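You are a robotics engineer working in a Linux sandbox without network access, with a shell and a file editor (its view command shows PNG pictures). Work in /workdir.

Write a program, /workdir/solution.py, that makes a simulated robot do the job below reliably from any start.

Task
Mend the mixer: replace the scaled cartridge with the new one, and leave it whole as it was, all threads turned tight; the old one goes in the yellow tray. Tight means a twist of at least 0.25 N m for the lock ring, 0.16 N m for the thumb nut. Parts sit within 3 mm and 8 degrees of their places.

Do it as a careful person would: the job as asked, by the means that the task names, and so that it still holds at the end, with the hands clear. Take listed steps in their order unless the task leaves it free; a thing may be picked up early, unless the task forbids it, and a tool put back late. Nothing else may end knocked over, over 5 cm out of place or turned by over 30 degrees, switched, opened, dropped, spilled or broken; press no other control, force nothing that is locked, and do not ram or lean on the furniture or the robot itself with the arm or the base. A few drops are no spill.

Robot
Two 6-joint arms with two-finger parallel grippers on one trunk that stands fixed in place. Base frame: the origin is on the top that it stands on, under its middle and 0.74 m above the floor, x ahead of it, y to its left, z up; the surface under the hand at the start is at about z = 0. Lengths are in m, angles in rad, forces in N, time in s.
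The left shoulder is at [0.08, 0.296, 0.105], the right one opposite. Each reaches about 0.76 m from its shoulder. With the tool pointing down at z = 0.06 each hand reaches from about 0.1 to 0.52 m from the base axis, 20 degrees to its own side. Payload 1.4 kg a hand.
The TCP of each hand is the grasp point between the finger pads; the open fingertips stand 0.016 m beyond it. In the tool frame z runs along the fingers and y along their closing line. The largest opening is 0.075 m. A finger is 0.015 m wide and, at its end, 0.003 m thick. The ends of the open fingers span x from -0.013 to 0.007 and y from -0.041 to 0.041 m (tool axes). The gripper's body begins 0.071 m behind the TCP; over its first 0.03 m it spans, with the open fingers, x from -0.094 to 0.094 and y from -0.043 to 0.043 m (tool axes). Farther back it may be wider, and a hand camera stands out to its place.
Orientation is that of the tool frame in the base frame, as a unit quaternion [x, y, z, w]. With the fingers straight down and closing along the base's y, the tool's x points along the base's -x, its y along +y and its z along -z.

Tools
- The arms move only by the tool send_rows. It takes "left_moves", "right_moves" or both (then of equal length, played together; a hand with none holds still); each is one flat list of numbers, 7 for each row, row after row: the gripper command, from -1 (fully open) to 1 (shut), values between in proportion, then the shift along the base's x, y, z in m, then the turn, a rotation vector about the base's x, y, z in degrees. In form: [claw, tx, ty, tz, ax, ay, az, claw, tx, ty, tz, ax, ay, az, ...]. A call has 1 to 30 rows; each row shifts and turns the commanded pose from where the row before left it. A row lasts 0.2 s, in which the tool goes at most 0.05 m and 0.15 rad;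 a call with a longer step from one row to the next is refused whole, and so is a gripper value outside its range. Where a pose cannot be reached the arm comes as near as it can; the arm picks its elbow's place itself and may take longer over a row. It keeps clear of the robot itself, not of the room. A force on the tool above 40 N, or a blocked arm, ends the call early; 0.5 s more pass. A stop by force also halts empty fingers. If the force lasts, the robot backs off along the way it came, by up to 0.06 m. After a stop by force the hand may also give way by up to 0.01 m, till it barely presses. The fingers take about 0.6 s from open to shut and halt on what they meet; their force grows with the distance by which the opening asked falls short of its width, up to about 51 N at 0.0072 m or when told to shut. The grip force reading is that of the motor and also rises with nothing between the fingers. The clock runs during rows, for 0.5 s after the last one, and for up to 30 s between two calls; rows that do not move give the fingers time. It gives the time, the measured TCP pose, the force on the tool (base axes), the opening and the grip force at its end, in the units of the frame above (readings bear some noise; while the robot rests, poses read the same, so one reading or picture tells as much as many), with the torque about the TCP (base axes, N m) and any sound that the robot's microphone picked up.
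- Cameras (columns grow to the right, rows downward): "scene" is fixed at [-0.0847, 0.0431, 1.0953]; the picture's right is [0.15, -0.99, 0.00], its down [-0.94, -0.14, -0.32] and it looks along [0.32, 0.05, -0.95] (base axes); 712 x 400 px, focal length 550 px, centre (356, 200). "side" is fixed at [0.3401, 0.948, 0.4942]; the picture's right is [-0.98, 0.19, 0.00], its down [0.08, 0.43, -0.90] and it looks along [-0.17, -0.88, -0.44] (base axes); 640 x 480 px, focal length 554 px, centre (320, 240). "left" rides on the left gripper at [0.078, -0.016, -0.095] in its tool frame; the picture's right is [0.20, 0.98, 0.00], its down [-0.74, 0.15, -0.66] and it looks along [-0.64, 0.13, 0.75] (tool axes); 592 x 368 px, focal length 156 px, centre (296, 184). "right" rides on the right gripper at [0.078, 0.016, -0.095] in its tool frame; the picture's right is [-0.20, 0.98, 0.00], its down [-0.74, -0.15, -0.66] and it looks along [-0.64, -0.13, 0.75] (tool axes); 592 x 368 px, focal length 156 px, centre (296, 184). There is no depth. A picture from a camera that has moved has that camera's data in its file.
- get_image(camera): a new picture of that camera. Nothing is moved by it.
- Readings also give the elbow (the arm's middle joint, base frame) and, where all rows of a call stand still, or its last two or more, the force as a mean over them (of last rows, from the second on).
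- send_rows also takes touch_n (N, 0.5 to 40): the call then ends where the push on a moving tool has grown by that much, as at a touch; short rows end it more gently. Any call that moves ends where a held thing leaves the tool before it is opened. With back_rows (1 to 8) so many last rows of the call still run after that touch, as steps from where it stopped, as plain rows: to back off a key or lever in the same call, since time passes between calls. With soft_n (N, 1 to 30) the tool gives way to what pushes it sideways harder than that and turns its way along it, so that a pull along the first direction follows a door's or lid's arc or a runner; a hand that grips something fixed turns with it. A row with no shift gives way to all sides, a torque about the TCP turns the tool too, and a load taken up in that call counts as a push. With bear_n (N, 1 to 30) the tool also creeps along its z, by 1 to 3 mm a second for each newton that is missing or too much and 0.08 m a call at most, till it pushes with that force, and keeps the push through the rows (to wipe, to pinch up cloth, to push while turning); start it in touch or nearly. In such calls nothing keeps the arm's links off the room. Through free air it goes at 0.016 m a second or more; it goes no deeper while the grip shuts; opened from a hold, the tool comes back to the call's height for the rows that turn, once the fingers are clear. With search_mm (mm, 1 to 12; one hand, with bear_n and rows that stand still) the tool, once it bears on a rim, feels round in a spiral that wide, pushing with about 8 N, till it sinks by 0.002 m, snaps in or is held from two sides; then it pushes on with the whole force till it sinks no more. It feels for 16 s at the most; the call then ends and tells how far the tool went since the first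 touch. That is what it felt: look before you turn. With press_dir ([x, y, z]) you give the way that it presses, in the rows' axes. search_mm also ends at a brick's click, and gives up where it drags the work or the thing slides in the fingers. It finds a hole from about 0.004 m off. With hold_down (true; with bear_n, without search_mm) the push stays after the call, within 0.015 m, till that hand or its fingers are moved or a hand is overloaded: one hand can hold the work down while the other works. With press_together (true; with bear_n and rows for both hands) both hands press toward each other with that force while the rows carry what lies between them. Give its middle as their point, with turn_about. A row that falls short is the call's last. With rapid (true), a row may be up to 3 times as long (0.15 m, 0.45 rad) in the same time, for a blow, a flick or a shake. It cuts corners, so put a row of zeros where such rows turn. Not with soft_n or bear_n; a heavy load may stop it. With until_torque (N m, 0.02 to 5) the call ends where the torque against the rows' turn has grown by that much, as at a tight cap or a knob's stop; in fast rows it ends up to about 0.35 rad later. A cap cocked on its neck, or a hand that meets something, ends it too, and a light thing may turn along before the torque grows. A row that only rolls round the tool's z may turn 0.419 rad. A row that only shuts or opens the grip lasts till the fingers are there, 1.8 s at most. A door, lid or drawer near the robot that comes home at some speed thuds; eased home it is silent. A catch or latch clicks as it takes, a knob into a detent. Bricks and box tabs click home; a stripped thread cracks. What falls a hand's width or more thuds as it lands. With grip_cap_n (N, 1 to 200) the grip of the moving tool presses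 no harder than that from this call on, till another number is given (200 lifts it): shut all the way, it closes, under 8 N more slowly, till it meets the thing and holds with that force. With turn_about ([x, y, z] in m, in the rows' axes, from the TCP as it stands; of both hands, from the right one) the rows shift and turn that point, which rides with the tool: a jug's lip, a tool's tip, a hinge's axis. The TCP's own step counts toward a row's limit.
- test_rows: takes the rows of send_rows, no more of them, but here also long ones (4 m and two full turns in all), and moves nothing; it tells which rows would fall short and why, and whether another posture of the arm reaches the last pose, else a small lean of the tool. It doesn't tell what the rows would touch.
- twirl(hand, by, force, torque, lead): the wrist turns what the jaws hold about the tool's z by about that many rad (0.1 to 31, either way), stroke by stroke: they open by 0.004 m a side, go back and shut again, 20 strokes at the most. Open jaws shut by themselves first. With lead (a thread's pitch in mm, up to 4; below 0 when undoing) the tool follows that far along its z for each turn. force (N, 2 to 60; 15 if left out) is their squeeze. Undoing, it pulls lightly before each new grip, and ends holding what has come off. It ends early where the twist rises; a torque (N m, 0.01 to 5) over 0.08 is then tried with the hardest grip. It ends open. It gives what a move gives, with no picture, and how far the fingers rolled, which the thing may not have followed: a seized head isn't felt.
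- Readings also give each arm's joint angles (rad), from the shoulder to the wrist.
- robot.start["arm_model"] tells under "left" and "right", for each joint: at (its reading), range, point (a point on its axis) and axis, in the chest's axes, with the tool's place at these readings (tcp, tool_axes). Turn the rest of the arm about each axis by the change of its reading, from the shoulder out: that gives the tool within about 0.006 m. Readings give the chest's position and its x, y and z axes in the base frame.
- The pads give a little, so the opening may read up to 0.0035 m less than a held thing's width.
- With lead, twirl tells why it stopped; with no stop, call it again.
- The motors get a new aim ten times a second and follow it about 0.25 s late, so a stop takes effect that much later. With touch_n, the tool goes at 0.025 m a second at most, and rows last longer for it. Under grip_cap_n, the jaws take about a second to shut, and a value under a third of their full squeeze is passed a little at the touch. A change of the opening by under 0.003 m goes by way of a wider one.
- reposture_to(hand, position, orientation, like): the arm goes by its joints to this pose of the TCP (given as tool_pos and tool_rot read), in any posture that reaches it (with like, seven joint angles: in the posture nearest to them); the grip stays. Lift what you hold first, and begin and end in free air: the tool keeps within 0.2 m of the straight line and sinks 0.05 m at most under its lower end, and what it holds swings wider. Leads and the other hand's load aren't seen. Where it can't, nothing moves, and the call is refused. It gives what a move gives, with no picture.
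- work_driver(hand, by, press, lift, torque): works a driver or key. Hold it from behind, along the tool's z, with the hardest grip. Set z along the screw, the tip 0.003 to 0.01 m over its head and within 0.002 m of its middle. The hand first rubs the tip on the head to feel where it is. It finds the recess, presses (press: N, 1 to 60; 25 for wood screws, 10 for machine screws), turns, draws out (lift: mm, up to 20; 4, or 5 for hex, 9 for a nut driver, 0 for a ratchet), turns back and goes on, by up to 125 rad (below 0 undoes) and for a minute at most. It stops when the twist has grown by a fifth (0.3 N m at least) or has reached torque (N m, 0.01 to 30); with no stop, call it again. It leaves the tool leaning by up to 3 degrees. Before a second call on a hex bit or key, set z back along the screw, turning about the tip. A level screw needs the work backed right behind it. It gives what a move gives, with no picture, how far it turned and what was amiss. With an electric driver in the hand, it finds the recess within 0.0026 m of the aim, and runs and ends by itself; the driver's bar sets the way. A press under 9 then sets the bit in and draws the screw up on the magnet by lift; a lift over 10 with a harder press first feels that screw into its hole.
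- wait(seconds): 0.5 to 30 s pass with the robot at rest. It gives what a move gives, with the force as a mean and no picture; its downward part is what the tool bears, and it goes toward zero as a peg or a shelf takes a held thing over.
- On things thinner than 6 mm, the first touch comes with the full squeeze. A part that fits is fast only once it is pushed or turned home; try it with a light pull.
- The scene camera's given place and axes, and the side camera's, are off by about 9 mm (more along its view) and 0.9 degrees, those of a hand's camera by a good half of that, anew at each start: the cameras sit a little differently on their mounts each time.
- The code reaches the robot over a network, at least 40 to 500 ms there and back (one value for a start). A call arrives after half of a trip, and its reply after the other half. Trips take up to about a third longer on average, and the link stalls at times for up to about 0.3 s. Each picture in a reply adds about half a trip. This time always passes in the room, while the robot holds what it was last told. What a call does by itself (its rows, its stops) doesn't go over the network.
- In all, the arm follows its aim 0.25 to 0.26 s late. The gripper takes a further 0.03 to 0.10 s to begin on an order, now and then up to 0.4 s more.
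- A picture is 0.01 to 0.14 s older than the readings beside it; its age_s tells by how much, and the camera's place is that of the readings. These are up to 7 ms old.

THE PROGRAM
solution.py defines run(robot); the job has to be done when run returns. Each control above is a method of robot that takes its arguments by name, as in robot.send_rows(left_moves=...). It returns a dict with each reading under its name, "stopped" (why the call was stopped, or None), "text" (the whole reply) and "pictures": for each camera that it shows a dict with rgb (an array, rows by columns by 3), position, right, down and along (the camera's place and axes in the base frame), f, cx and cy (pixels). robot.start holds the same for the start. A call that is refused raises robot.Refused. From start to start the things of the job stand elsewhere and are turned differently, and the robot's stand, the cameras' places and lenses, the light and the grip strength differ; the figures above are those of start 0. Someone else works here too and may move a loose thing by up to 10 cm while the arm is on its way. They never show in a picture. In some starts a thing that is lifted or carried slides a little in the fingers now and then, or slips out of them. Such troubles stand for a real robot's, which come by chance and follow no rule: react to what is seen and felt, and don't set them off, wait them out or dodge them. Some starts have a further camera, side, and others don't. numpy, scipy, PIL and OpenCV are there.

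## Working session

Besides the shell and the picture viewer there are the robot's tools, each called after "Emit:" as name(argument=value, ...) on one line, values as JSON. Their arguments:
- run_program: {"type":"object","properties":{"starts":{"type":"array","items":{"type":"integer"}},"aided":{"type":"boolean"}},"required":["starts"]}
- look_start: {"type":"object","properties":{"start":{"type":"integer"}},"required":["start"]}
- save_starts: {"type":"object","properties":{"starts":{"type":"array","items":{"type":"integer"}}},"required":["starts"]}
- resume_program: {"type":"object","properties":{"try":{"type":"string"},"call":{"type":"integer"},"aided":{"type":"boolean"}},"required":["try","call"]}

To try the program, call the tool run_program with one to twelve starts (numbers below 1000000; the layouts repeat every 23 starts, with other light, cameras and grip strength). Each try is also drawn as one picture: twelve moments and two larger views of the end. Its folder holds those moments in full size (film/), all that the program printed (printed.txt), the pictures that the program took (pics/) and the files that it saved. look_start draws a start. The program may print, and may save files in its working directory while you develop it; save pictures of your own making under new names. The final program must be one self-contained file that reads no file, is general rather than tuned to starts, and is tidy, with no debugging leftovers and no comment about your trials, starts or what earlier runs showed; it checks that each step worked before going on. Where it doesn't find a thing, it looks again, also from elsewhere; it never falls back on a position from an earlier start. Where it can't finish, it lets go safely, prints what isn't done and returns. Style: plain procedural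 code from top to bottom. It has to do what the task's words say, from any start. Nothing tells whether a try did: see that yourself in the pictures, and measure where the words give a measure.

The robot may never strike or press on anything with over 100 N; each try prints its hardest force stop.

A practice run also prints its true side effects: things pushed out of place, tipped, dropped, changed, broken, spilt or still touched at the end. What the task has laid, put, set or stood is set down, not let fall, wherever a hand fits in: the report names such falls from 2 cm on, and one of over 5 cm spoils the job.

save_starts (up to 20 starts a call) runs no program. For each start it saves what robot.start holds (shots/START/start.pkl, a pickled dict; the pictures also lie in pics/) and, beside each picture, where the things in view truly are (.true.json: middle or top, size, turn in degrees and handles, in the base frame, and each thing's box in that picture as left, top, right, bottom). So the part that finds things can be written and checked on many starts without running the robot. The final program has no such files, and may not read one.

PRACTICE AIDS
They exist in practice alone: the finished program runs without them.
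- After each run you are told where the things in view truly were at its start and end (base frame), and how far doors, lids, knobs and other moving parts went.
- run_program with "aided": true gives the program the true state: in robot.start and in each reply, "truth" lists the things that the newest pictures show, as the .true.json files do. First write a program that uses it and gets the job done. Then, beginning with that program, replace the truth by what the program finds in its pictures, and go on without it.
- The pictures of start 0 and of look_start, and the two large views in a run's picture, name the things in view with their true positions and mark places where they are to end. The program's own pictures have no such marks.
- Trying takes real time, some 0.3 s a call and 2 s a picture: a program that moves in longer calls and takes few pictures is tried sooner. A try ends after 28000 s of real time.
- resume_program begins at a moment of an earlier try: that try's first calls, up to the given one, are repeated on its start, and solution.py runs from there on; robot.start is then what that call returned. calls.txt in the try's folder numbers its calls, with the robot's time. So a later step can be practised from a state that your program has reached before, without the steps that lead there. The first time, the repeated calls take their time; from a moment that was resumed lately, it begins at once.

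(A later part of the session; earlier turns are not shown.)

Emit:
run_program(starts=[20,2,6,17,21,0], aided=true)

```text
start 20: the program ran to its end; ended at 233 s after 111 calls; force stops 0; side effects: none; picture: runs/024_start20/film.png
truly, at the start (base frame, m): new cartridge middle [0.191, -0.061, 0.043], turned -66.0 degrees; mixer handle middle [0.308, 0.15, 0.136], turned -90.0 degrees; cover dome middle [0.34, 0.15, 0.109], turned -90.0 degrees; thumb nut middle [0.34, 0.15, 0.154], turned -90.0 degrees; yellow tray top [0.356, -0.067, 0.004], turned -129.0 degrees; leaflet middle [0.569, 0.373, 0.133], turned -86.0 degrees; scrap tray middle [0.356, -0.067, 0.013], turned -129.0 degrees
truly, at the end (base frame, m): new cartridge middle [0.191, -0.061, 0.043], turned -66.0 degrees; mixer handle middle [0.308, 0.15, 0.134], turned -90.0 degrees; cover dome middle [0.34, 0.15, 0.109], turned -90.0 degrees; thumb nut middle [0.195, 0.525, 0.008], turned 44.0 degrees; yellow tray top [0.356, -0.067, 0.004], turned -129.0 degrees
238 f 52 hand [0.5,0.8,151.6]
  33   locate 133 0.91 hand [-0.7,0.5,152.6] play [1, 0, 0, 1, 3, -2] 
  35   close_on True w 0.0239 f 51 hand [0.3,0.9,153.3]
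  38   locate 133 0.92 hand [0.1,0.9,153.5] play [1, 0, 0, 0, 2, -1] 
  40   close_on True w 0.0237 f 51 hand [0.7,0.8,152.6]
  43   locate 132 0.94 hand [1.1,0.7,152.8] play [1, 0, 0, 0, 2, -2] 
  45   close_on True w 0.0235 f 51 hand [0.7,1.1,152.7]
  48   locate 132 0.93 hand [0.7,0.2,154.5] play [1, 0, 0, 0, 1, -1] 
  50   close_on True w 0.0235 f 51 hand [-0.2,1.8,154.5]
  53   locate 131 0.90 hand [-0.4,-1.2,153.0] play [2, 1, 1, -1, 0, -1] 
  55   close_on True w 0.0236 f 51 hand [-1.0,1.6,152.8]
  58   locate 130 0.91 hand [-0.8,0.1,155.7] play [0, 0, 0, 0, 1, 0] 
  60   close_on True w 0.0241 f 51 hand [-0.7,1.7,154.6]
  63   locate 132 0.92 hand [0.0,1.2,155.9] play [1, 0, 0, 0, 2, -2] 
  65   close_on True w 0.0236 f 51 hand [0.8,0.8,154.8]
  68   comes_off False [0.34, 0.15, 0.156]
  70   locate 134 0.93 hand [0.4,0.8,155.9] play [1, 0, 0, -1, 1, -1] 
  72   close_on True w 0.0236 f 51 hand [1.2,0.8,155.5]
  75   comes_off False [0.34, 0.15, 0.157]
  77   locate 132 0.91 hand [-0.4,0.5,155.4] play [0, 0, 0, 0, 1, -1] 
  78   close_on True w 0.0237 f 51 hand [-0.4,1.0,155.4]
  81   comes_off False [0.34, 0.15, 0.157]
  83   locate 132 0.92 hand [0.0,0.7,156.2] play [1, 0, 0, 0, 0, 0] 
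  85   close_on True w 0.0235 f 51 hand [0.4,0.7,155.7]
  88   comes_off False [0.34, 0.15, 0.157]
  90   locate 130 0.91 hand [-0.8,1.4,156.6] play [0, 0, 0, -1, 1, -1] 
  92   close_on True w 0.0237 f 51 hand [-0.5,0.9,156.4]
  95   comes_off False [0.34, 0.15, 0.158]
  97   locate 132 0.90 hand [-2.1,1.3,157.3] play [0, 0, 0, 0, 1, 0] 
  99   close_on True w 0.0234 f 51 hand [-0.9,1.0,156.2]
 102   comes_off False [0.34, 0.15, 0.158]
 104   locate 134 0.91 hand [-1.6,0.1,156.5] play [0, 0, 0, 1, 1, 0] 
 106   close_on True w 0.0235 f 51 hand [-1.8,0.9,156.8]
 108   comes_off True [0.341, 0.15, 0.168]
 110  park  t=228
 111   !! ['free_spot', 'travel', 'follow', 'send'] stopped in row 18 (left hand): the held thing left the tool; the commanded pose is now the measured one ['heard: thud', 'stopped in row 18 (left hand): the held thing left the tool; the commanded pose is now the measured one']
Not done: the thumb nut slipped out of the fingers
 111  end t=233 real 205 cpu 9 sag [4.4,-2.8,4.7,-7.4,-2.4,-3.0] friction [7.5,14.8,14.6,11.9,10.1,10.8] est [11.1,-0.2,-25.3,2.5,-103.6,5.7,-19.8,-1.7,342.5,153.1,9.3]

start 2: the program ran to its end; ended at 513 s after 252 calls; force stops 0; side effects: mt old is still touched; picture: runs/024_start2/film.png
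truly, at the start (base frame, m): new cartridge middle [0.253, 0.122, 0.043], turned -122.0 degrees; mixer handle middle [0.309, 0.256, 0.136], turned -103.0 degrees; cover dome middle [0.34, 0.25, 0.109], turned -90.0 degrees; thumb nut middle [0.34, 0.25, 0.154], turned -93.0 degrees; yellow tray top [0.334, -0.095, 0.004], turned -52.0 degrees; scrap tray middle [0.334, -0.095, 0.013], turned -52.0 degrees; leaflet middle [0.604, 0.61, 0.133], turned -103.0 degrees
truly, at the end (base frame, m): new cartridge middle [0.253, 0.122, 0.043], turned -122.0 degrees; limit collar middle [0.323, 0.539, 0.005], turned -42.0 degrees; mixer handle middle [0.182, 0.573, 0.007], turned -23.0 degrees; lock ring middle [0.107, 0.65, 0.008], turned -51.0 degrees; cover dome middle [0.038, 0.593, 0.017], turned 13.0 degrees; thumb nut middle [0.232, 0.537, 0.008], turned 8.0 degrees; scaled cartridge middle [0.336, 0.25, 0.152], turned -96.0 degrees; yellow tray top [0.334, -0.095, 0.004], turned -52.0 degrees; scrap tray middle [0.334, -0.095, 0.013], turned -52.0 degrees
7], 13.0, 0)]
 161  take_off limit collar t=315
 164   locate 132 0.82 hand [-1.0,-0.2,140.0] play [-1, 1, 0, -3, 1, -1] 
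 166   locate 138 0.82 hand [-0.6,-1.0,114.4] play [1, 1, 1, -3, -1, -1] 
 168   locate 139 0.82 hand [0.0,-0.8,115.5] play [3, 1, 1, -1, -1, -1] 
 170   close_on True w 0.0280 f 54 hand [-0.5,-0.3,115.6]
 172  park  t=331
 174   free_spot [323.2,545.5,0.0]
 178   press_down True z 0.0 F [0.4, 1.0, 6.6] HELD true-est [-5.1,-5.6,0.5] yaw 0 tilt 0 age 0
 182   let_go [('limit col', [0.323, 0.539, 0.005], -42.0, 0)]
 182  take_off lock ring t=351
 185   locate 136 0.82 hand [-0.4,-1.0,117.4] play [0, 1, 0, -2, 0, 0] 
 188   locate 169 0.91 hand [-3.1,-2.5,99.4] play [1, 0, 0, 2, 1, 0] 
 190   close_on True w 0.0464 f 54 hand [-1.5,0.6,99.4]
 193   locate 166 0.91 hand [-1.0,-2.1,99.8] play [2, 0, 0, 2, 1, 1] 
 195   close_on True w 0.0467 f 54 hand [-0.6,0.3,100.1]
 198   locate 168 0.91 hand [-1.8,-1.3,101.4] play [2, 0, 0, 2, 1, 0] 
 200   close_on True w 0.0471 f 54 hand [-1.3,0.0,100.9]
 203   locate 161 0.90 hand [-0.6,-1.1,101.9] play [2, 0, 0, 1, 1, 0] 
 205   close_on True w 0.0465 f 54 hand [0.2,0.8,101.9]
 208   locate 158 0.90 hand [-0.4,-0.0,103.2] play [2, 0, 0, 1, 1, 0] 
 209   close_on True w 0.0463 f 54 hand [-0.4,0.1,103.3]
 212   comes_off False [0.34, 0.25, 0.105]
 214   locate 160 0.90 hand [-0.1,-0.2,102.9] play [1, 0, 0, 1, 1, 0] 
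 215   close_on True w 0.0468 f 54 hand [-0.2,-0.0,103.0]
 218   comes_off False [0.34, 0.25, 0.105]
 220   locate 156 0.91 hand [0.5,0.5,105.0] play [2, 0, 0, 1, 2, 0] 
 222   close_on True w 0.0468 f 54 hand [-0.9,0.1,104.4]
 224   comes_off True [0.34, 0.25, 0.115]
 227  park  t=472
 231   free_spot [103.8,657.3,0.0]
 235   press_down True z 2.5 F [-0.7, -0.6, 6.2] HELD true-est [-8.7,-4.9,-2.5] yaw -0 tilt 1 age 0
 239   let_go [('lock ring', [0.107, 0.65, 0.008], -51.0, 0)]
 239  discard  t=493
 241   see_tray [342.9,-100.4,0.0] true [0.334, -0.095, 0.013]
 241   take_off old cartridge t=498
 244    locate 137 0.82 hand [-1.7,-1.4,140.5] play [3, 1, 1, -3, -1, -2] 
 246    locate 146 0.82 hand [-1.3,-1.3,116.0] play [5, 1, 1, -1, -1, -2] 
 248    locate 146 0.82 hand [-1.0,-1.4,116.1] play [4, 0, 0, 0, -2, -1] 
 250    close_on True w 0.0187 f 54 hand [-0.9,-1.0,116.5]
Not done: the old cartridge slipped out of the fingers
 252  end t=513 real 429 cpu 15 sag [2.3,2.6,7.8,-16.9,-2.3,-1.3] friction [2.2,12.8,14.1,12.8,7.2,9.2] est [10.0,-20.8,12.3,36.8,3.9,1.1,-4.0,-4.3,342.1,254.0,16.1]

start 6: the program ran to its end; ended at 694 s after 425 calls; force stops 0; side effects: mt cartridge is still touched; picture: runs/024_start6/film.png
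truly, at the start (base frame, m): new cartridge middle [0.163, 0.121, 0.043], turned -105.0 degrees; mixer handle middle [0.258, 0.15, 0.136], turned -90.0 degrees; cover dome middle [0.29, 0.15, 0.109], turned -90.0 degrees; thumb nut middle [0.29, 0.15, 0.154], turned -90.0 degrees; yellow tray top [0.143, -0.083, 0.004], turned -14.0 degrees; leaflet middle [0.502, 0.412, 0.133], turned -72.0 degrees; scrap tray middle [0.143, -0.083, 0.013], turned -14.0 degrees
truly, at the end (base frame, m): new cartridge middle [0.289, 0.154, 0.159], turned -99.0 degrees; limit collar middle [0.185, 0.635, 0.005], turned 8.0 degrees; mixer handle middle [-0.025, 0.603, 0.007], turned 12.0 degrees; lock ring middle [0.292, 0.535, 0.008], turned -63.0 degrees; cover dome middle [0.097, 0.578, 0.017], turned 19.0 degrees; thumb nut middle [0.215, 0.549, 0.008], turned 29.0 degrees; scaled cartridge middle [0.142, -0.082, 0.047], turned -134.0 degrees; yellow tray top [0.143, -0.083, 0.004], turned -14.0 degrees; scrap tray middle [0.143, -0.083, 0.013], turned -14.0 degrees; leaflet middle [0.502, 0.412, 0.133], turned -72.0 degrees
    press_down False z 111.4 F [-3.8, 3.2, -4.5] HELD true-est [1.2,-1.7,-3.4] yaw -10 tilt 1 age 0
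 382    locate 150 0.96 hand [3.5,1.8,156.5] play [-1, 0, 0, 0, 0, 2] HELD true-est [2.0,-1.9,-3.2] yaw -10 tilt 1 age 0
 384    locate 150 0.96 hand [3.5,1.9,156.4] play [-2, -1, 0, 1, 0, 2] HELD true-est [1.9,-1.9,-3.1] yaw -10 tilt 1 age 0
 386    locate 144 0.92 hand [3.6,1.7,156.4] play [-1, -1, 0, 1, 0, 1] HELD true-est [1.9,-1.7,-3.1] yaw -10 tilt 1 age 0
 389    press_down True z 107.4 F [3.7, -0.3, 11.8] HELD true-est [2.0,-2.0,-3.4] yaw -10 tilt 1 age 0
 392    press_down False z 110.9 F [3.7, -3.7, 2.4] HELD true-est [3.5,-3.0,-3.9] yaw -10 tilt 1 age 0
 394    locate 151 0.89 hand [-0.5,0.9,156.7] play [2, 0, 0, 0, -1, 1] HELD true-est [2.0,-1.9,-3.5] yaw -10 tilt 1 age 0
 396    locate 149 0.90 hand [-0.4,1.1,155.5] play [3, 0, 0, 1, -1, 1] HELD true-est [1.9,-2.1,-3.2] yaw -10 tilt 1 age 0
 398    locate 146 0.88 hand [-1.3,1.3,155.4] play [3, 0, -1, -1, -1, 1] HELD true-est [1.8,-2.3,-3.1] yaw -9 tilt 1 age 0
 400    press_down True z 107.5 F [4.3, -2.8, 9.6] HELD true-est [1.2,-2.3,-3.5] yaw -9 tilt 0 age 0
 403    press_down False z 110.4 F [-0.8, 1.6, 0.2] HELD true-est [0.3,-1.3,-3.4] yaw -9 tilt 1 age 0
 405    locate 150 0.96 hand [5.6,2.2,156.5] play [0, -1, 0, 1, -1, 2] HELD true-est [1.9,-2.2,-3.2] yaw -10 tilt 1 age 0
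 407    locate 151 0.96 hand [5.8,2.0,156.4] play [0, -1, 0, 1, -1, 2] HELD true-est [1.7,-2.1,-3.1] yaw -10 tilt 1 age 0
 409    locate 151 0.96 hand [5.8,2.0,156.4] play [0, -1, 0, 1, -1, 2] HELD true-est [1.7,-2.0,-3.1] yaw -10 tilt 1 age 0
 412    press_down True z 107.6 F [4.3, -0.1, 10.9] HELD true-est [1.9,-2.3,-3.6] yaw -10 tilt 1 age 0
 415    press_down False z 111.4 F [3.8, -3.5, 3.3] HELD true-est [2.7,-2.4,-3.4] yaw -10 tilt 1 age 0
 417    locate 151 0.89 hand [-1.8,0.6,155.1] play [0, 0, 0, 0, -2, 2] HELD true-est [2.3,-1.6,-3.9] yaw -9 tilt 1 age 0
 419    locate 153 0.89 hand [-2.0,1.2,155.0] play [3, -1, 0, 1, -1, 1] HELD true-est [1.5,-2.1,-3.7] yaw -10 tilt 1 age 0
 421    locate 154 0.89 hand [-2.6,1.4,155.0] play [3, 0, 0, 0, -1, 1] HELD true-est [2.1,-2.4,-3.8] yaw -10 tilt 1 age 0
 423    press_down True z 107.3 F [3.7, -2.8, 9.9] HELD true-est [1.6,-1.5,-3.3] yaw -10 tilt 1 age 0
Not done: the new cartridge does not go into its place
 425  end t=694 real 589 cpu 22 sag [-0.7,-0.0,-2.6,0.7,-1.1,6.2] friction [3.0,11.6,15.6,10.8,8.0,7.1] est [3.3,-9.1,-72.7,-9.5,38.8,7.3,-1.8,0.8,308.7,143.8,5.7]

start 17: the program ran to its end; ended at 503 s after 238 calls; force stops 3, the hardest at 56 N; side effects: none; picture: runs/024_start17/film.png
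truly, at the start (base frame, m): new cartridge middle [0.244, 0.122, 0.043], turned -11.0 degrees; mixer handle middle [0.308, 0.15, 0.136], turned -90.0 degrees; cover dome middle [0.34, 0.15, 0.109], turned -90.0 degrees; thumb nut middle [0.34, 0.15, 0.154], turned -90.0 degrees; yellow tray top [0.29, -0.178, 0.004], turned -92.0 degrees; scrap tray middle [0.29, -0.178, 0.013], turned -92.0 degrees; leaflet middle [0.631, 0.365, 0.133], turned -86.0 degrees
truly, at the end (base frame, m): new cartridge middle [0.244, 0.122, 0.043], turned -11.0 degrees; limit collar middle [0.234, 0.625, 0.005], turned 2.0 degrees; mixer handle middle [0.027, 0.568, 0.007], turned 8.0 degrees; lock ring middle [0.34, 0.15, 0.106], turned -145.0 degrees; cover dome middle [0.144, 0.573, 0.017], turned 14.0 degrees; thumb nut middle [0.26, 0.536, 0.008], turned 24.0 degrees; scaled cartridge middle [0.338, 0.151, 0.113], turned -91.0 degrees; yellow tray top [0.29, -0.178, 0.004], turned -92.0 degrees; leaflet middle [0.631, 0.365, 0.133], turned -86.0 degrees; scrap tray middle [0.29, -0.178, 0.013], turned -92.0 degrees
-4, 1, 0] 
 194   locate 191 0.92 hand [-0.0,-1.8,99.6] play [2, 0, 0, 2, 0, -1] 
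 196   close_on True w 0.0471 f 52 hand [-0.0,0.8,100.2]
 199   locate 191 0.92 hand [-0.9,0.2,100.0] play [3, -1, 0, 3, 0, 0] 
 201   close_on True w 0.0464 f 52 hand [-0.5,0.1,100.2]
 204   locate 193 0.92 hand [0.1,1.7,101.6] play [2, 0, 0, 1, 0, 0] 
 206   close_on True w 0.0467 f 53 hand [-0.5,0.2,98.8]
 209   locate 190 0.92 hand [-0.9,0.9,102.8] play [4, 0, 0, 1, 1, -3] 
 211   close_on True w 0.0469 f 52 hand [-0.8,0.6,101.6]
 214   locate 192 0.92 hand [-0.4,-0.1,100.9] play [2, 0, 0, 1, 0, 0] 
 215   close_on True w 0.0465 f 52 hand [-0.3,0.3,101.1]
 218   comes_off False [0.34, 0.15, 0.105]
 220   locate 192 0.92 hand [-0.3,-0.6,101.1] play [3, 0, 0, 2, 0, 0] 
 222   close_on True w 0.0467 f 51 hand [0.2,-0.1,102.3]
 225   comes_off False [0.34, 0.15, 0.105]
 227   locate 194 0.92 hand [1.2,-0.1,101.8] play [3, 0, 0, 0, 0, -1] 
 229   close_on True w 0.0471 f 52 hand [0.6,0.3,101.8]
 231   comes_off True [0.339, 0.15, 0.112]
 234   !! ['rise', 'go', 'follow', 'send'] stopped in row 8 (left hand): the force on the tool passed its limit at 40 N (the readings are from after the stop); the commanded pose is now the measured one ['stops so far: 1, the hardest at 40 N', 'stopped in row 8 (left hand): the force on the tool passed its limit at 40 N (the readings are from after the stop); the commanded pose is now the measured one']
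 235  park  t=498
 236   !! ['rise', 'go', 'follow', 'send'] stopped in row 7 (left hand): the force on the tool passed its limit at 40 N (the readings are from after the stop); the commanded pose is now the measured one ['stops so far: 2, the hardest at 40 N', 'stopped in row 7 (left hand): the force on the tool passed its limit at 40 N (the readings are from after the stop); the commanded pose is now the measured one']
 238   !! ['free_spot', 'travel', 'follow', 'send'] stopped in row 7 (left hand): the force on the tool passed its limit at 56 N (the readings are from after the stop); the commanded pose is now the measured one ['stops so far: 3, the hardest at 56 N', 'stopped in row 7 (left hand): the force on the tool passed its limit at 56 N (the readings are from after the stop); the commanded pose is now the measured one']
Not done: the lock ring slipped out of the fingers
 238  end t=503 real 448 cpu 14 sag [3.2,2.1,-18.7,9.5,-5.1,-2.6] friction [2.0,12.3,16.8,16.3,7.3,11.7] est [10.4,14.1,18.4,11.7,-2.8,-2.4,-24.6,-2.2,329.0,152.1,16.6]

start 21: the program ran to its end; ended at 644 s after 277 calls; force stops 0; side effects: mt old is still touched; picture: runs/024_start21/film.png
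truly, at the start (base frame, m): new cartridge middle [0.2, -0.112, 0.043], turned -21.0 degrees; mixer handle middle [0.208, 0.1, 0.136], turned -90.0 degrees; cover dome middle [0.24, 0.1, 0.109], turned -90.0 degrees; thumb nut middle [0.24, 0.1, 0.154], turned -90.0 degrees; yellow tray top [0.367, -0.223, 0.004], turned -64.0 degrees; scrap tray middle [0.367, -0.223, 0.013], turned -64.0 degrees; leaflet middle [0.448, 0.475, 0.133], turned -88.0 degrees
truly, at the end (base frame, m): new cartridge middle [0.2, -0.112, 0.043], turned -21.0 degrees; limit collar middle [0.181, 0.645, 0.005], turned 31.0 degrees; mixer handle middle [-0.031, 0.615, 0.007], turned 16.0 degrees; lock ring middle [0.292, 0.587, 0.008], turned 125.0 degrees; cover dome middle [0.1, 0.582, 0.017], turned 42.0 degrees; thumb nut middle [0.219, 0.561, 0.008], turned 53.0 degrees; scaled cartridge middle [0.364, -0.218, 0.185], turned -101.0 degrees; yellow tray top [0.367, -0.223, 0.004], turned -64.0 degrees; scrap tray middle [0.367, -0.223, 0.013], turned -64.0 degrees
ay [4, 0, 1, -1, 2, -4] 
 191   close_on True w 0.0468 f 51 hand [-0.0,1.3,99.2]
 194   locate 127 0.61 hand [-0.9,-2.3,99.7] play [3, 0, 1, -1, 1, -3] 
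 196   close_on True w 0.0467 f 51 hand [0.0,1.0,100.2]
 199   locate 121 0.58 hand [-0.6,-2.1,100.1] play [3, -1, 0, 1, 0, -1] 
 201   close_on True w 0.0464 f 50 hand [-0.6,0.2,100.4]
 204   locate 117 0.57 hand [0.1,-0.4,101.0] play [3, 0, 0, -1, 1, -3] 
 205   close_on True w 0.0466 f 51 hand [-0.0,0.4,100.8]
 208   locate 129 0.63 hand [-1.3,-0.6,102.3] play [1, 0, 1, -1, 0, -2] 
 210   close_on True w 0.0471 f 50 hand [-0.6,0.2,102.4]
 213   comes_off False [0.24, 0.1, 0.105]
 215   locate 124 0.60 hand [0.1,-1.5,103.3] play [2, 0, 1, -1, 0, -1] 
 217   close_on True w 0.0466 f 51 hand [0.3,0.6,103.5]
 220   comes_off False [0.24, 0.1, 0.105]
 222   locate 125 0.62 hand [-0.0,-0.3,104.6] play [2, 0, 0, 1, 0, -1] 
 223   close_on True w 0.0465 f 50 hand [0.1,-0.1,104.8]
 226   comes_off False [0.24, 0.1, 0.106]
 228   locate 124 0.61 hand [0.1,-0.3,104.5] play [1, -1, 0, -1, 0, -1] 
 229   close_on True w 0.0466 f 51 hand [-0.0,0.4,105.4]
 232   comes_off False [0.24, 0.1, 0.106]
 234   locate 113 0.56 hand [-0.1,-1.0,103.6] play [2, 0, 0, -1, 1, -2] 
 236   close_on True w 0.0468 f 50 hand [-0.7,0.0,103.3]
 238   comes_off True [0.241, 0.1, 0.114]
 241  park  t=570
 243   free_spot [286.6,579.7,0.0]
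 248   press_down True z 4.2 F [-1.0, 0.2, 3.9] HELD true-est [6.5,-1.6,-4.2] yaw 0 tilt 1 age 0
 252   let_go [('lock ring', [0.292, 0.587, 0.008], 125.0, 0)]
 252  discard  t=594
 254   see_tray [372.5,-226.5,0.0] true [0.367, -0.223, 0.013]
 254   take_off old cartridge t=600
 257    locate 90 1.00 hand [0.6,-1.8,143.2] play [0, 0, -1, -4, 0, 0] 
 259    locate 88 0.85 hand [-0.0,-1.6,120.1] play [1, 0, 0, -1, 0, 0] 
 261    locate 90 0.84 hand [1.2,-0.5,116.3] play [-2, 0, 0, 0, 2, -1] 
 263    close_on True w 0.0186 f 51 hand [0.4,-0.7,117.4]
 267   see_tray False true [0.367, -0.223, 0.013]
 269   see_tray [353.8,-224.6,0.0] true [0.367, -0.223, 0.013]
 271   see_tray [379.2,-264.4,0.0] true [0.367, -0.223, 0.013]
 273   see_tray False true [0.367, -0.223, 0.013]
 275   see_tray [354.7,-224.8,0.0] true [0.367, -0.223, 0.013]
 277   see_tray [379.7,-264.3,0.0] true [0.367, -0.223, 0.013]
Not done: the yellow tray is not where it was seen
 277  end t=643 real 547 cpu 18 sag [-0.9,-2.9,6.7,-21.3,3.3,-4.9] friction [4.0,10.6,12.1,18.6,8.3,8.1] est [3.0,15.1,9.5,-10.7,72.1,4.5,-19.3,-1.1,231.3,97.1,7.8]

start 0: the program ran to its end; ended at 41 s after 23 calls; force stops 0; side effects: none; picture: runs/024_start0/film.png
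truly, at the start (base frame, m): new cartridge middle [0.136, 0.072, 0.043], turned 43.0 degrees; mixer handle middle [0.208, 0.2, 0.136], turned -90.0 degrees; cover dome middle [0.24, 0.2, 0.109], turned -90.0 degrees; thumb nut middle [0.24, 0.2, 0.154], turned -90.0 degrees; yellow tray top [0.35, 0.03, 0.004], turned -160.0 degrees; leaflet middle [0.476, 0.382, 0.133], turned -74.0 degrees; scrap tray middle [0.35, 0.03, 0.013], turned -160.0 degrees
truly, at the end (base frame, m): new cartridge middle [0.136, 0.072, 0.043], turned 43.0 degrees; mixer handle middle [0.208, 0.2, 0.136], turned -90.0 degrees; cover dome middle [0.24, 0.2, 0.109], turned -90.0 degrees; thumb nut middle [0.24, 0.2, 0.154], turned -90.0 degrees; yellow tray top [0.35, 0.03, 0.004], turned -160.0 degrees; leaflet middle [0.476, 0.382, 0.133], turned -74.0 degrees; scrap tray middle [0.35, 0.03, 0.013], turned -160.0 degrees
   8  calibrate_camera True [-3.7,5.2,3.1,-9.5,1.8,1.9] share 0.79
   8  find_mixer  t=11
  11   locate 48 0.43 hand [-57.5,-208.0,184.1] play [0, 0, 0, 0, 0, 0] 
  13   locate 50 0.36 hand [-24.3,-3.1,191.9] play [0, 0, 0, 0, 0, 0] 
  15   locate FAILED 37 0.35 hand [-68.4,-23.1,199.9] play [0, 0, 0, 0, 0, 0] 
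  17   locate FAILED 0 0.00 hand [17.9,0.3,200.0] play [0, 0, 0, 0, 0, 0] 
  19   locate FAILED 27 0.35 hand [-128.6,49.6,199.6] play [0, 0, 0, 0, 0, 0] 
  21   locate 41 0.40 hand [-32.4,32.9,195.7] play [0, 0, 0, -2, -1, 1] 
  23   locate FAILED 6 0.09 hand [-1.6,-1.0,200.6] play [0, 0, 0, 0, 0, 0] 
Not done: the mixer's plate is not seen well enough
  23  end t=41 real 33 cpu 6 sag [0.4,-1.6,-3.7,0.4,0.1,0.9] friction [7.1,15.0,14.5,9.9,9.5,10.3] est [29.9,21.6,-48.2,13.0,11.8,-4.2,-5.2,-10.5,438.2,362.0,238.1]
```

```bash
cd /workdir
cat runs/024_start6/printed.txt | grep -v "^ *[0-9]* *close_on\|comes_off False" | cut -c1-190 | awk '!/locate/ || NR<16 || /FAILED/ || /HELD/' | head -90
```

```text
   8  calibrate_camera True [3.3,-1.0,1.3,0.1,3.4,10.1] share 0.72
   8  find_mixer  t=11
  11   locate 89 0.99 hand [-7.3,35.3,200.4] play [0, 0, 0, 0, 0, 0] 
  13   locate 123 0.99 hand [-24.0,-2.2,198.0] play [0, 0, 0, 0, -1, 1] 
  15   locate 85 0.98 hand [-69.5,-21.6,201.7] play [-1, 0, 0, 0, 0, 1] 
  17   locate 106 1.00 hand [18.1,-1.7,198.3] play [2, 0, 0, 1, -1, 0] 
  19   locate 71 0.82 hand [-134.3,48.5,200.6] play [-1, 0, 0, 2, 3, -2] 
  21   locate 138 1.00 hand [-31.1,37.9,198.1] play [-1, 0, 0, -2, 0, 0] 
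  23   locate 99 0.98 hand [-3.0,-5.3,198.6] play [3, 0, 0, 1, -1, 1] 
  23  find_mixer [11.8,-0.6,-86.0,-4.0,31.8,-1.6,-2.5,2.9,311.9,143.8,1.1] sag [0.5,-0.1,-6.8,2.3,-0.4,-1.7] friction [7.3,13.0,14.8,9.5,10.3,9.2]
  23  take_off thumb nut t=39
  26   locate 125 1.00 hand [-0.4,-0.3,171.2] play [0, -1, -1, -3, -1, 1] 
  29   locate 135 0.89 hand [-0.2,-0.7,151.9] play [1, 0, 0, 0, 0, 1] 
  34   locate 130 0.88 hand [0.3,0.8,153.2] play [0, 0, 0, 0, 0, 0] 
  39   locate 132 0.88 hand [-0.3,0.7,152.2] play [0, 0, 0, 0, 1, 0] 
 105   comes_off True [0.288, 0.152, 0.168]
 107  park  t=213
 109   free_spot [232.1,545.7,0.0]
 113   press_down True z 1.3 F [-0.7, 1.0, 8.4] HELD true-est [-9.6,14.9,-1.3] yaw 0 tilt 1 age 0
 117   let_go [('thumb nut', [0.215, 0.549, 0.008], 29.0, 0)]
 117  take_off handle t=231
 121   bearing 0 blue 0.22 true [np.float64(-15.0), np.float64(0.0)]
 127  park  t=245
 129   free_spot [-16.5,631.3,0.0]
 132   press_down True z 7.8 F [-2.2, -0.5, 7.7] HELD true-est [3.0,16.6,-3.1] yaw -1 tilt 7 age 0
 136   let_go [('mixer han', [-0.025, 0.603, 0.007], 12.0, 11)]
 136  take_off cover dome t=263
 146   !! ['take_off', 'go', 'follow', 'send'] None ['heard: pop']
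 147  park  t=280
 149   free_spot [113.4,574.9,0.0]
 153   press_down True z 4.3 F [1.7, 3.4, 5.9] HELD true-est [-3.7,16.6,-3.8] yaw 0 tilt 1 age 0
 157   let_go [('cover dom', [0.097, 0.578, 0.017], 19.0, 0)]
 157  take_off limit collar t=298
 165  park  t=311
 167   free_spot [200.7,631.4,0.0]
 172   press_down True z 2.9 F [0.5, 0.9, 6.2] HELD true-est [-6.6,14.8,-2.4] yaw 0 tilt 1 age 0
 176   let_go [('limit col', [0.185, 0.635, 0.005], 8.0, 0)]
 176  take_off lock ring t=331
 220   comes_off True [0.29, 0.15, 0.115]
 223  park  t=449
 225   free_spot [308.7,531.9,0.0]
 230   press_down True z 0.3 F [-0.8, 0.4, 6.6] HELD true-est [-12.6,13.9,-0.3] yaw -0 tilt 0 age 0
 234   let_go [('lock ring', [0.292, 0.535, 0.008], -63.0, 0)]
 234  discard  t=470
 236   see_tray [166.4,-96.7,0.0] true [0.143, -0.083, 0.013]
 236   take_off old cartridge t=475
 246   see_tray [164.7,-95.0,0.0] true [0.143, -0.083, 0.013]
 248   see_tray [157.8,-88.2,0.0] true [0.143, -0.083, 0.013]
 252   press_down True z 5.1 F [1.2, -6.9, 5.1] HELD true-est [-12.7,-16.7,-1.1] yaw 0 tilt 1 age 0
 256   let_go [('scaled ca', [0.142, -0.082, 0.047], -134.0, 0)]
 256  put_on new cartridge t=504
 256   pick_up new cartridge t=504
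 259    search new cartridge n=44 share 0.86 x [186.2,113.0,0.8] size 0.011 true-est [-19.8,-14.5,-0.8] yaw -15 tilt 0 age 0
 259    choose_grip [-50.  13.] roll 6
 261    track new cartridge n=38 share 0.72 x [184.0,112.9,3.8] size 0.003 true-est [-0.4,-22.5,-3.8] yaw -15 tilt 0 age 0
 263    track new cartridge n=50 share 0.91 x [185.4,113.6,4.6] size -0.005 true-est [-19.9,-12.7,-4.6] yaw -15 tilt 0 age 0
 265    track new cartridge n=48 share 0.92 x [185.9,113.6,4.2] size -0.010 true-est [-21.4,11.0,-4.2] yaw -15 tilt 0 age 0
 265    bearing -29 blue 0.30 true [np.float64(-15.0), np.float64(102.0)]
 265    choose_grip [-90.  13.] roll -63
 267    track new cartridge n=30 share 0.70 x [183.9,113.4,5.6] size -0.012 true-est [3.3,-22.0,-5.6] yaw 14 tilt 0 age 0
 269    track new cartridge n=33 share 0.77 x [184.5,115.6,4.8] size -0.012 true-est [5.5,-21.5,-4.8] yaw 14 tilt 0 age 0
 271   lower_into_place new cartridge t=529
 273    locate 122 0.98 hand [4.2,0.2,190.1] play [3, 0, 0, 1, -2, 1] HELD true-est [3.1,-2.4,-3.7] yaw 14 tilt 5 age 0
 275    locate 136 0.94 hand [2.1,-0.7,177.5] play [3, 0, 0, 0, -3, 3] HELD true-est [2.3,-2.4,-3.2] yaw 14 tilt 2 age 0
 278    press_down False z 112.9 F [3.1, -3.1, 3.2] HELD true-est [1.9,-1.7,-3.9] yaw 14 tilt 0 age 0
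 280    locate 150 0.92 hand [1.7,0.7,154.7] play [4, -1, -1, 1, -3, 3] HELD true-est [2.7,-1.7,-3.4] yaw 14 tilt 0 age 0
 282    locate 150 0.94 hand [2.3,1.5,156.0] play [1, 0, 0, 1, 1, 0] HELD true-est [2.2,-1.5,-3.7] yaw 14 tilt 0 age 0
 284    locate 147 0.94 hand [2.6,0.5,155.4] play [0, 0, 0, 0, -1, 2] HELD true-est [2.9,-1.5,-4.1] yaw 13 tilt 0 age 0
 288    press_down True z 80.9 F [4.6, -2.1, 8.2] HELD true-est [2.0,-1.7,-3.9] yaw 14 tilt 1 age 0
 288    wiggle  t=545
 296     press_down True z 73.9 F [1.8, -2.8, 12.2] HELD true-est [3.4,-3.1,-3.9] yaw 14 tilt 2 age 0
 299    press_down False z 110.2 F [2.2, 0.9, 2.8] HELD true-est [2.8,-2.0,-3.2] yaw 14 tilt 0 age 0
 301    locate 151 0.96 hand [2.8,0.9,156.3] play [0, 0, 0, 1, -2, 3] HELD true-est [2.7,-1.9,-4.1] yaw 13 tilt 0 age 0
 303    locate 148 0.95 hand [3.3,0.9,156.4] play [-1, 0, 0, 1, -1, 2] HELD true-est [2.1,-1.9,-4.1] yaw 13 tilt 0 age 0
 305    locate 148 0.96 hand [3.4,1.0,156.4] play [-1, 0, 0, 1, 1, 1] HELD true-est [2.1,-2.0,-3.1] yaw 13 tilt 0 age 0
 310    press_down True z 80.8 F [5.2, -1.5, 8.3] HELD true-est [2.4,-2.1,-3.8] yaw 14 tilt 1 age 0
 310    wiggle  t=571
 318     press_down True z 77.6 F [3.2, 0.0, 11.8] HELD true-est [2.6,-2.7,-3.6] yaw -10 tilt 1 age 0
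 321    press_down False z 111.5 F [-0.5, -1.4, 1.5] HELD true-est [4.2,-2.3,-3.5] yaw -11 tilt 1 age 0
 323    locate 149 0.93 hand [1.8,-0.3,157.0] play [3, -1, -1, 0, -3, 2] HELD true-est [2.6,-1.7,-3.7] yaw -10 tilt 1 age 0
 325    locate 144 0.89 hand [-0.4,-0.4,155.4] play [3, 0, 0, 0, -2, 1] HELD true-est [1.8,-2.5,-4.2] yaw -10 tilt 1 age 0
 327    locate 146 0.90 hand [-0.0,-0.0,156.5] play [1, 0, 0, 0, -1, 1] HELD true-est [2.5,-1.9,-3.2] yaw -10 tilt 1 age 0
 332    press_down True z 80.4 F [4.6, -0.4, 11.3] HELD true-est [1.0,-1.6,-3.4] yaw -10 tilt 1 age 0
 332    wiggle  t=597
 338     press_down True z 73.6 F [4.6, -1.8, 11.0] HELD true-est [2.3,-2.3,-3.6] yaw -10 tilt 1 age 0
 341    press_down False z 113.9 F [-0.9, -0.5, 2.5] HELD true-est [2.1,-1.3,-2.9] yaw -10 tilt 1 age 0
 343    locate 152 0.95 hand [1.7,3.1,159.2] play [-1, 0, 0, 1, 0, 2] HELD true-est [2.8,-2.1,-3.9] yaw -11 tilt 1 age 0
 345    locate 152 0.94 hand [1.7,2.6,156.9] play [-2, 0, 0, 0, 0, 2] HELD true-est [1.8,-1.6,-3.6] yaw -11 tilt 0 age 0
 347    locate 152 0.95 hand [1.8,2.3,156.8] play [-1, 0, 0, 0, 0, 1] HELD true-est [1.6,-1.3,-3.5] yaw -11 tilt 0 age 0
 352    press_down True z 80.5 F [4.0, -0.7, 9.5] HELD true-est [2.3,-2.3,-3.5] yaw -11 tilt 1 age 0
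```

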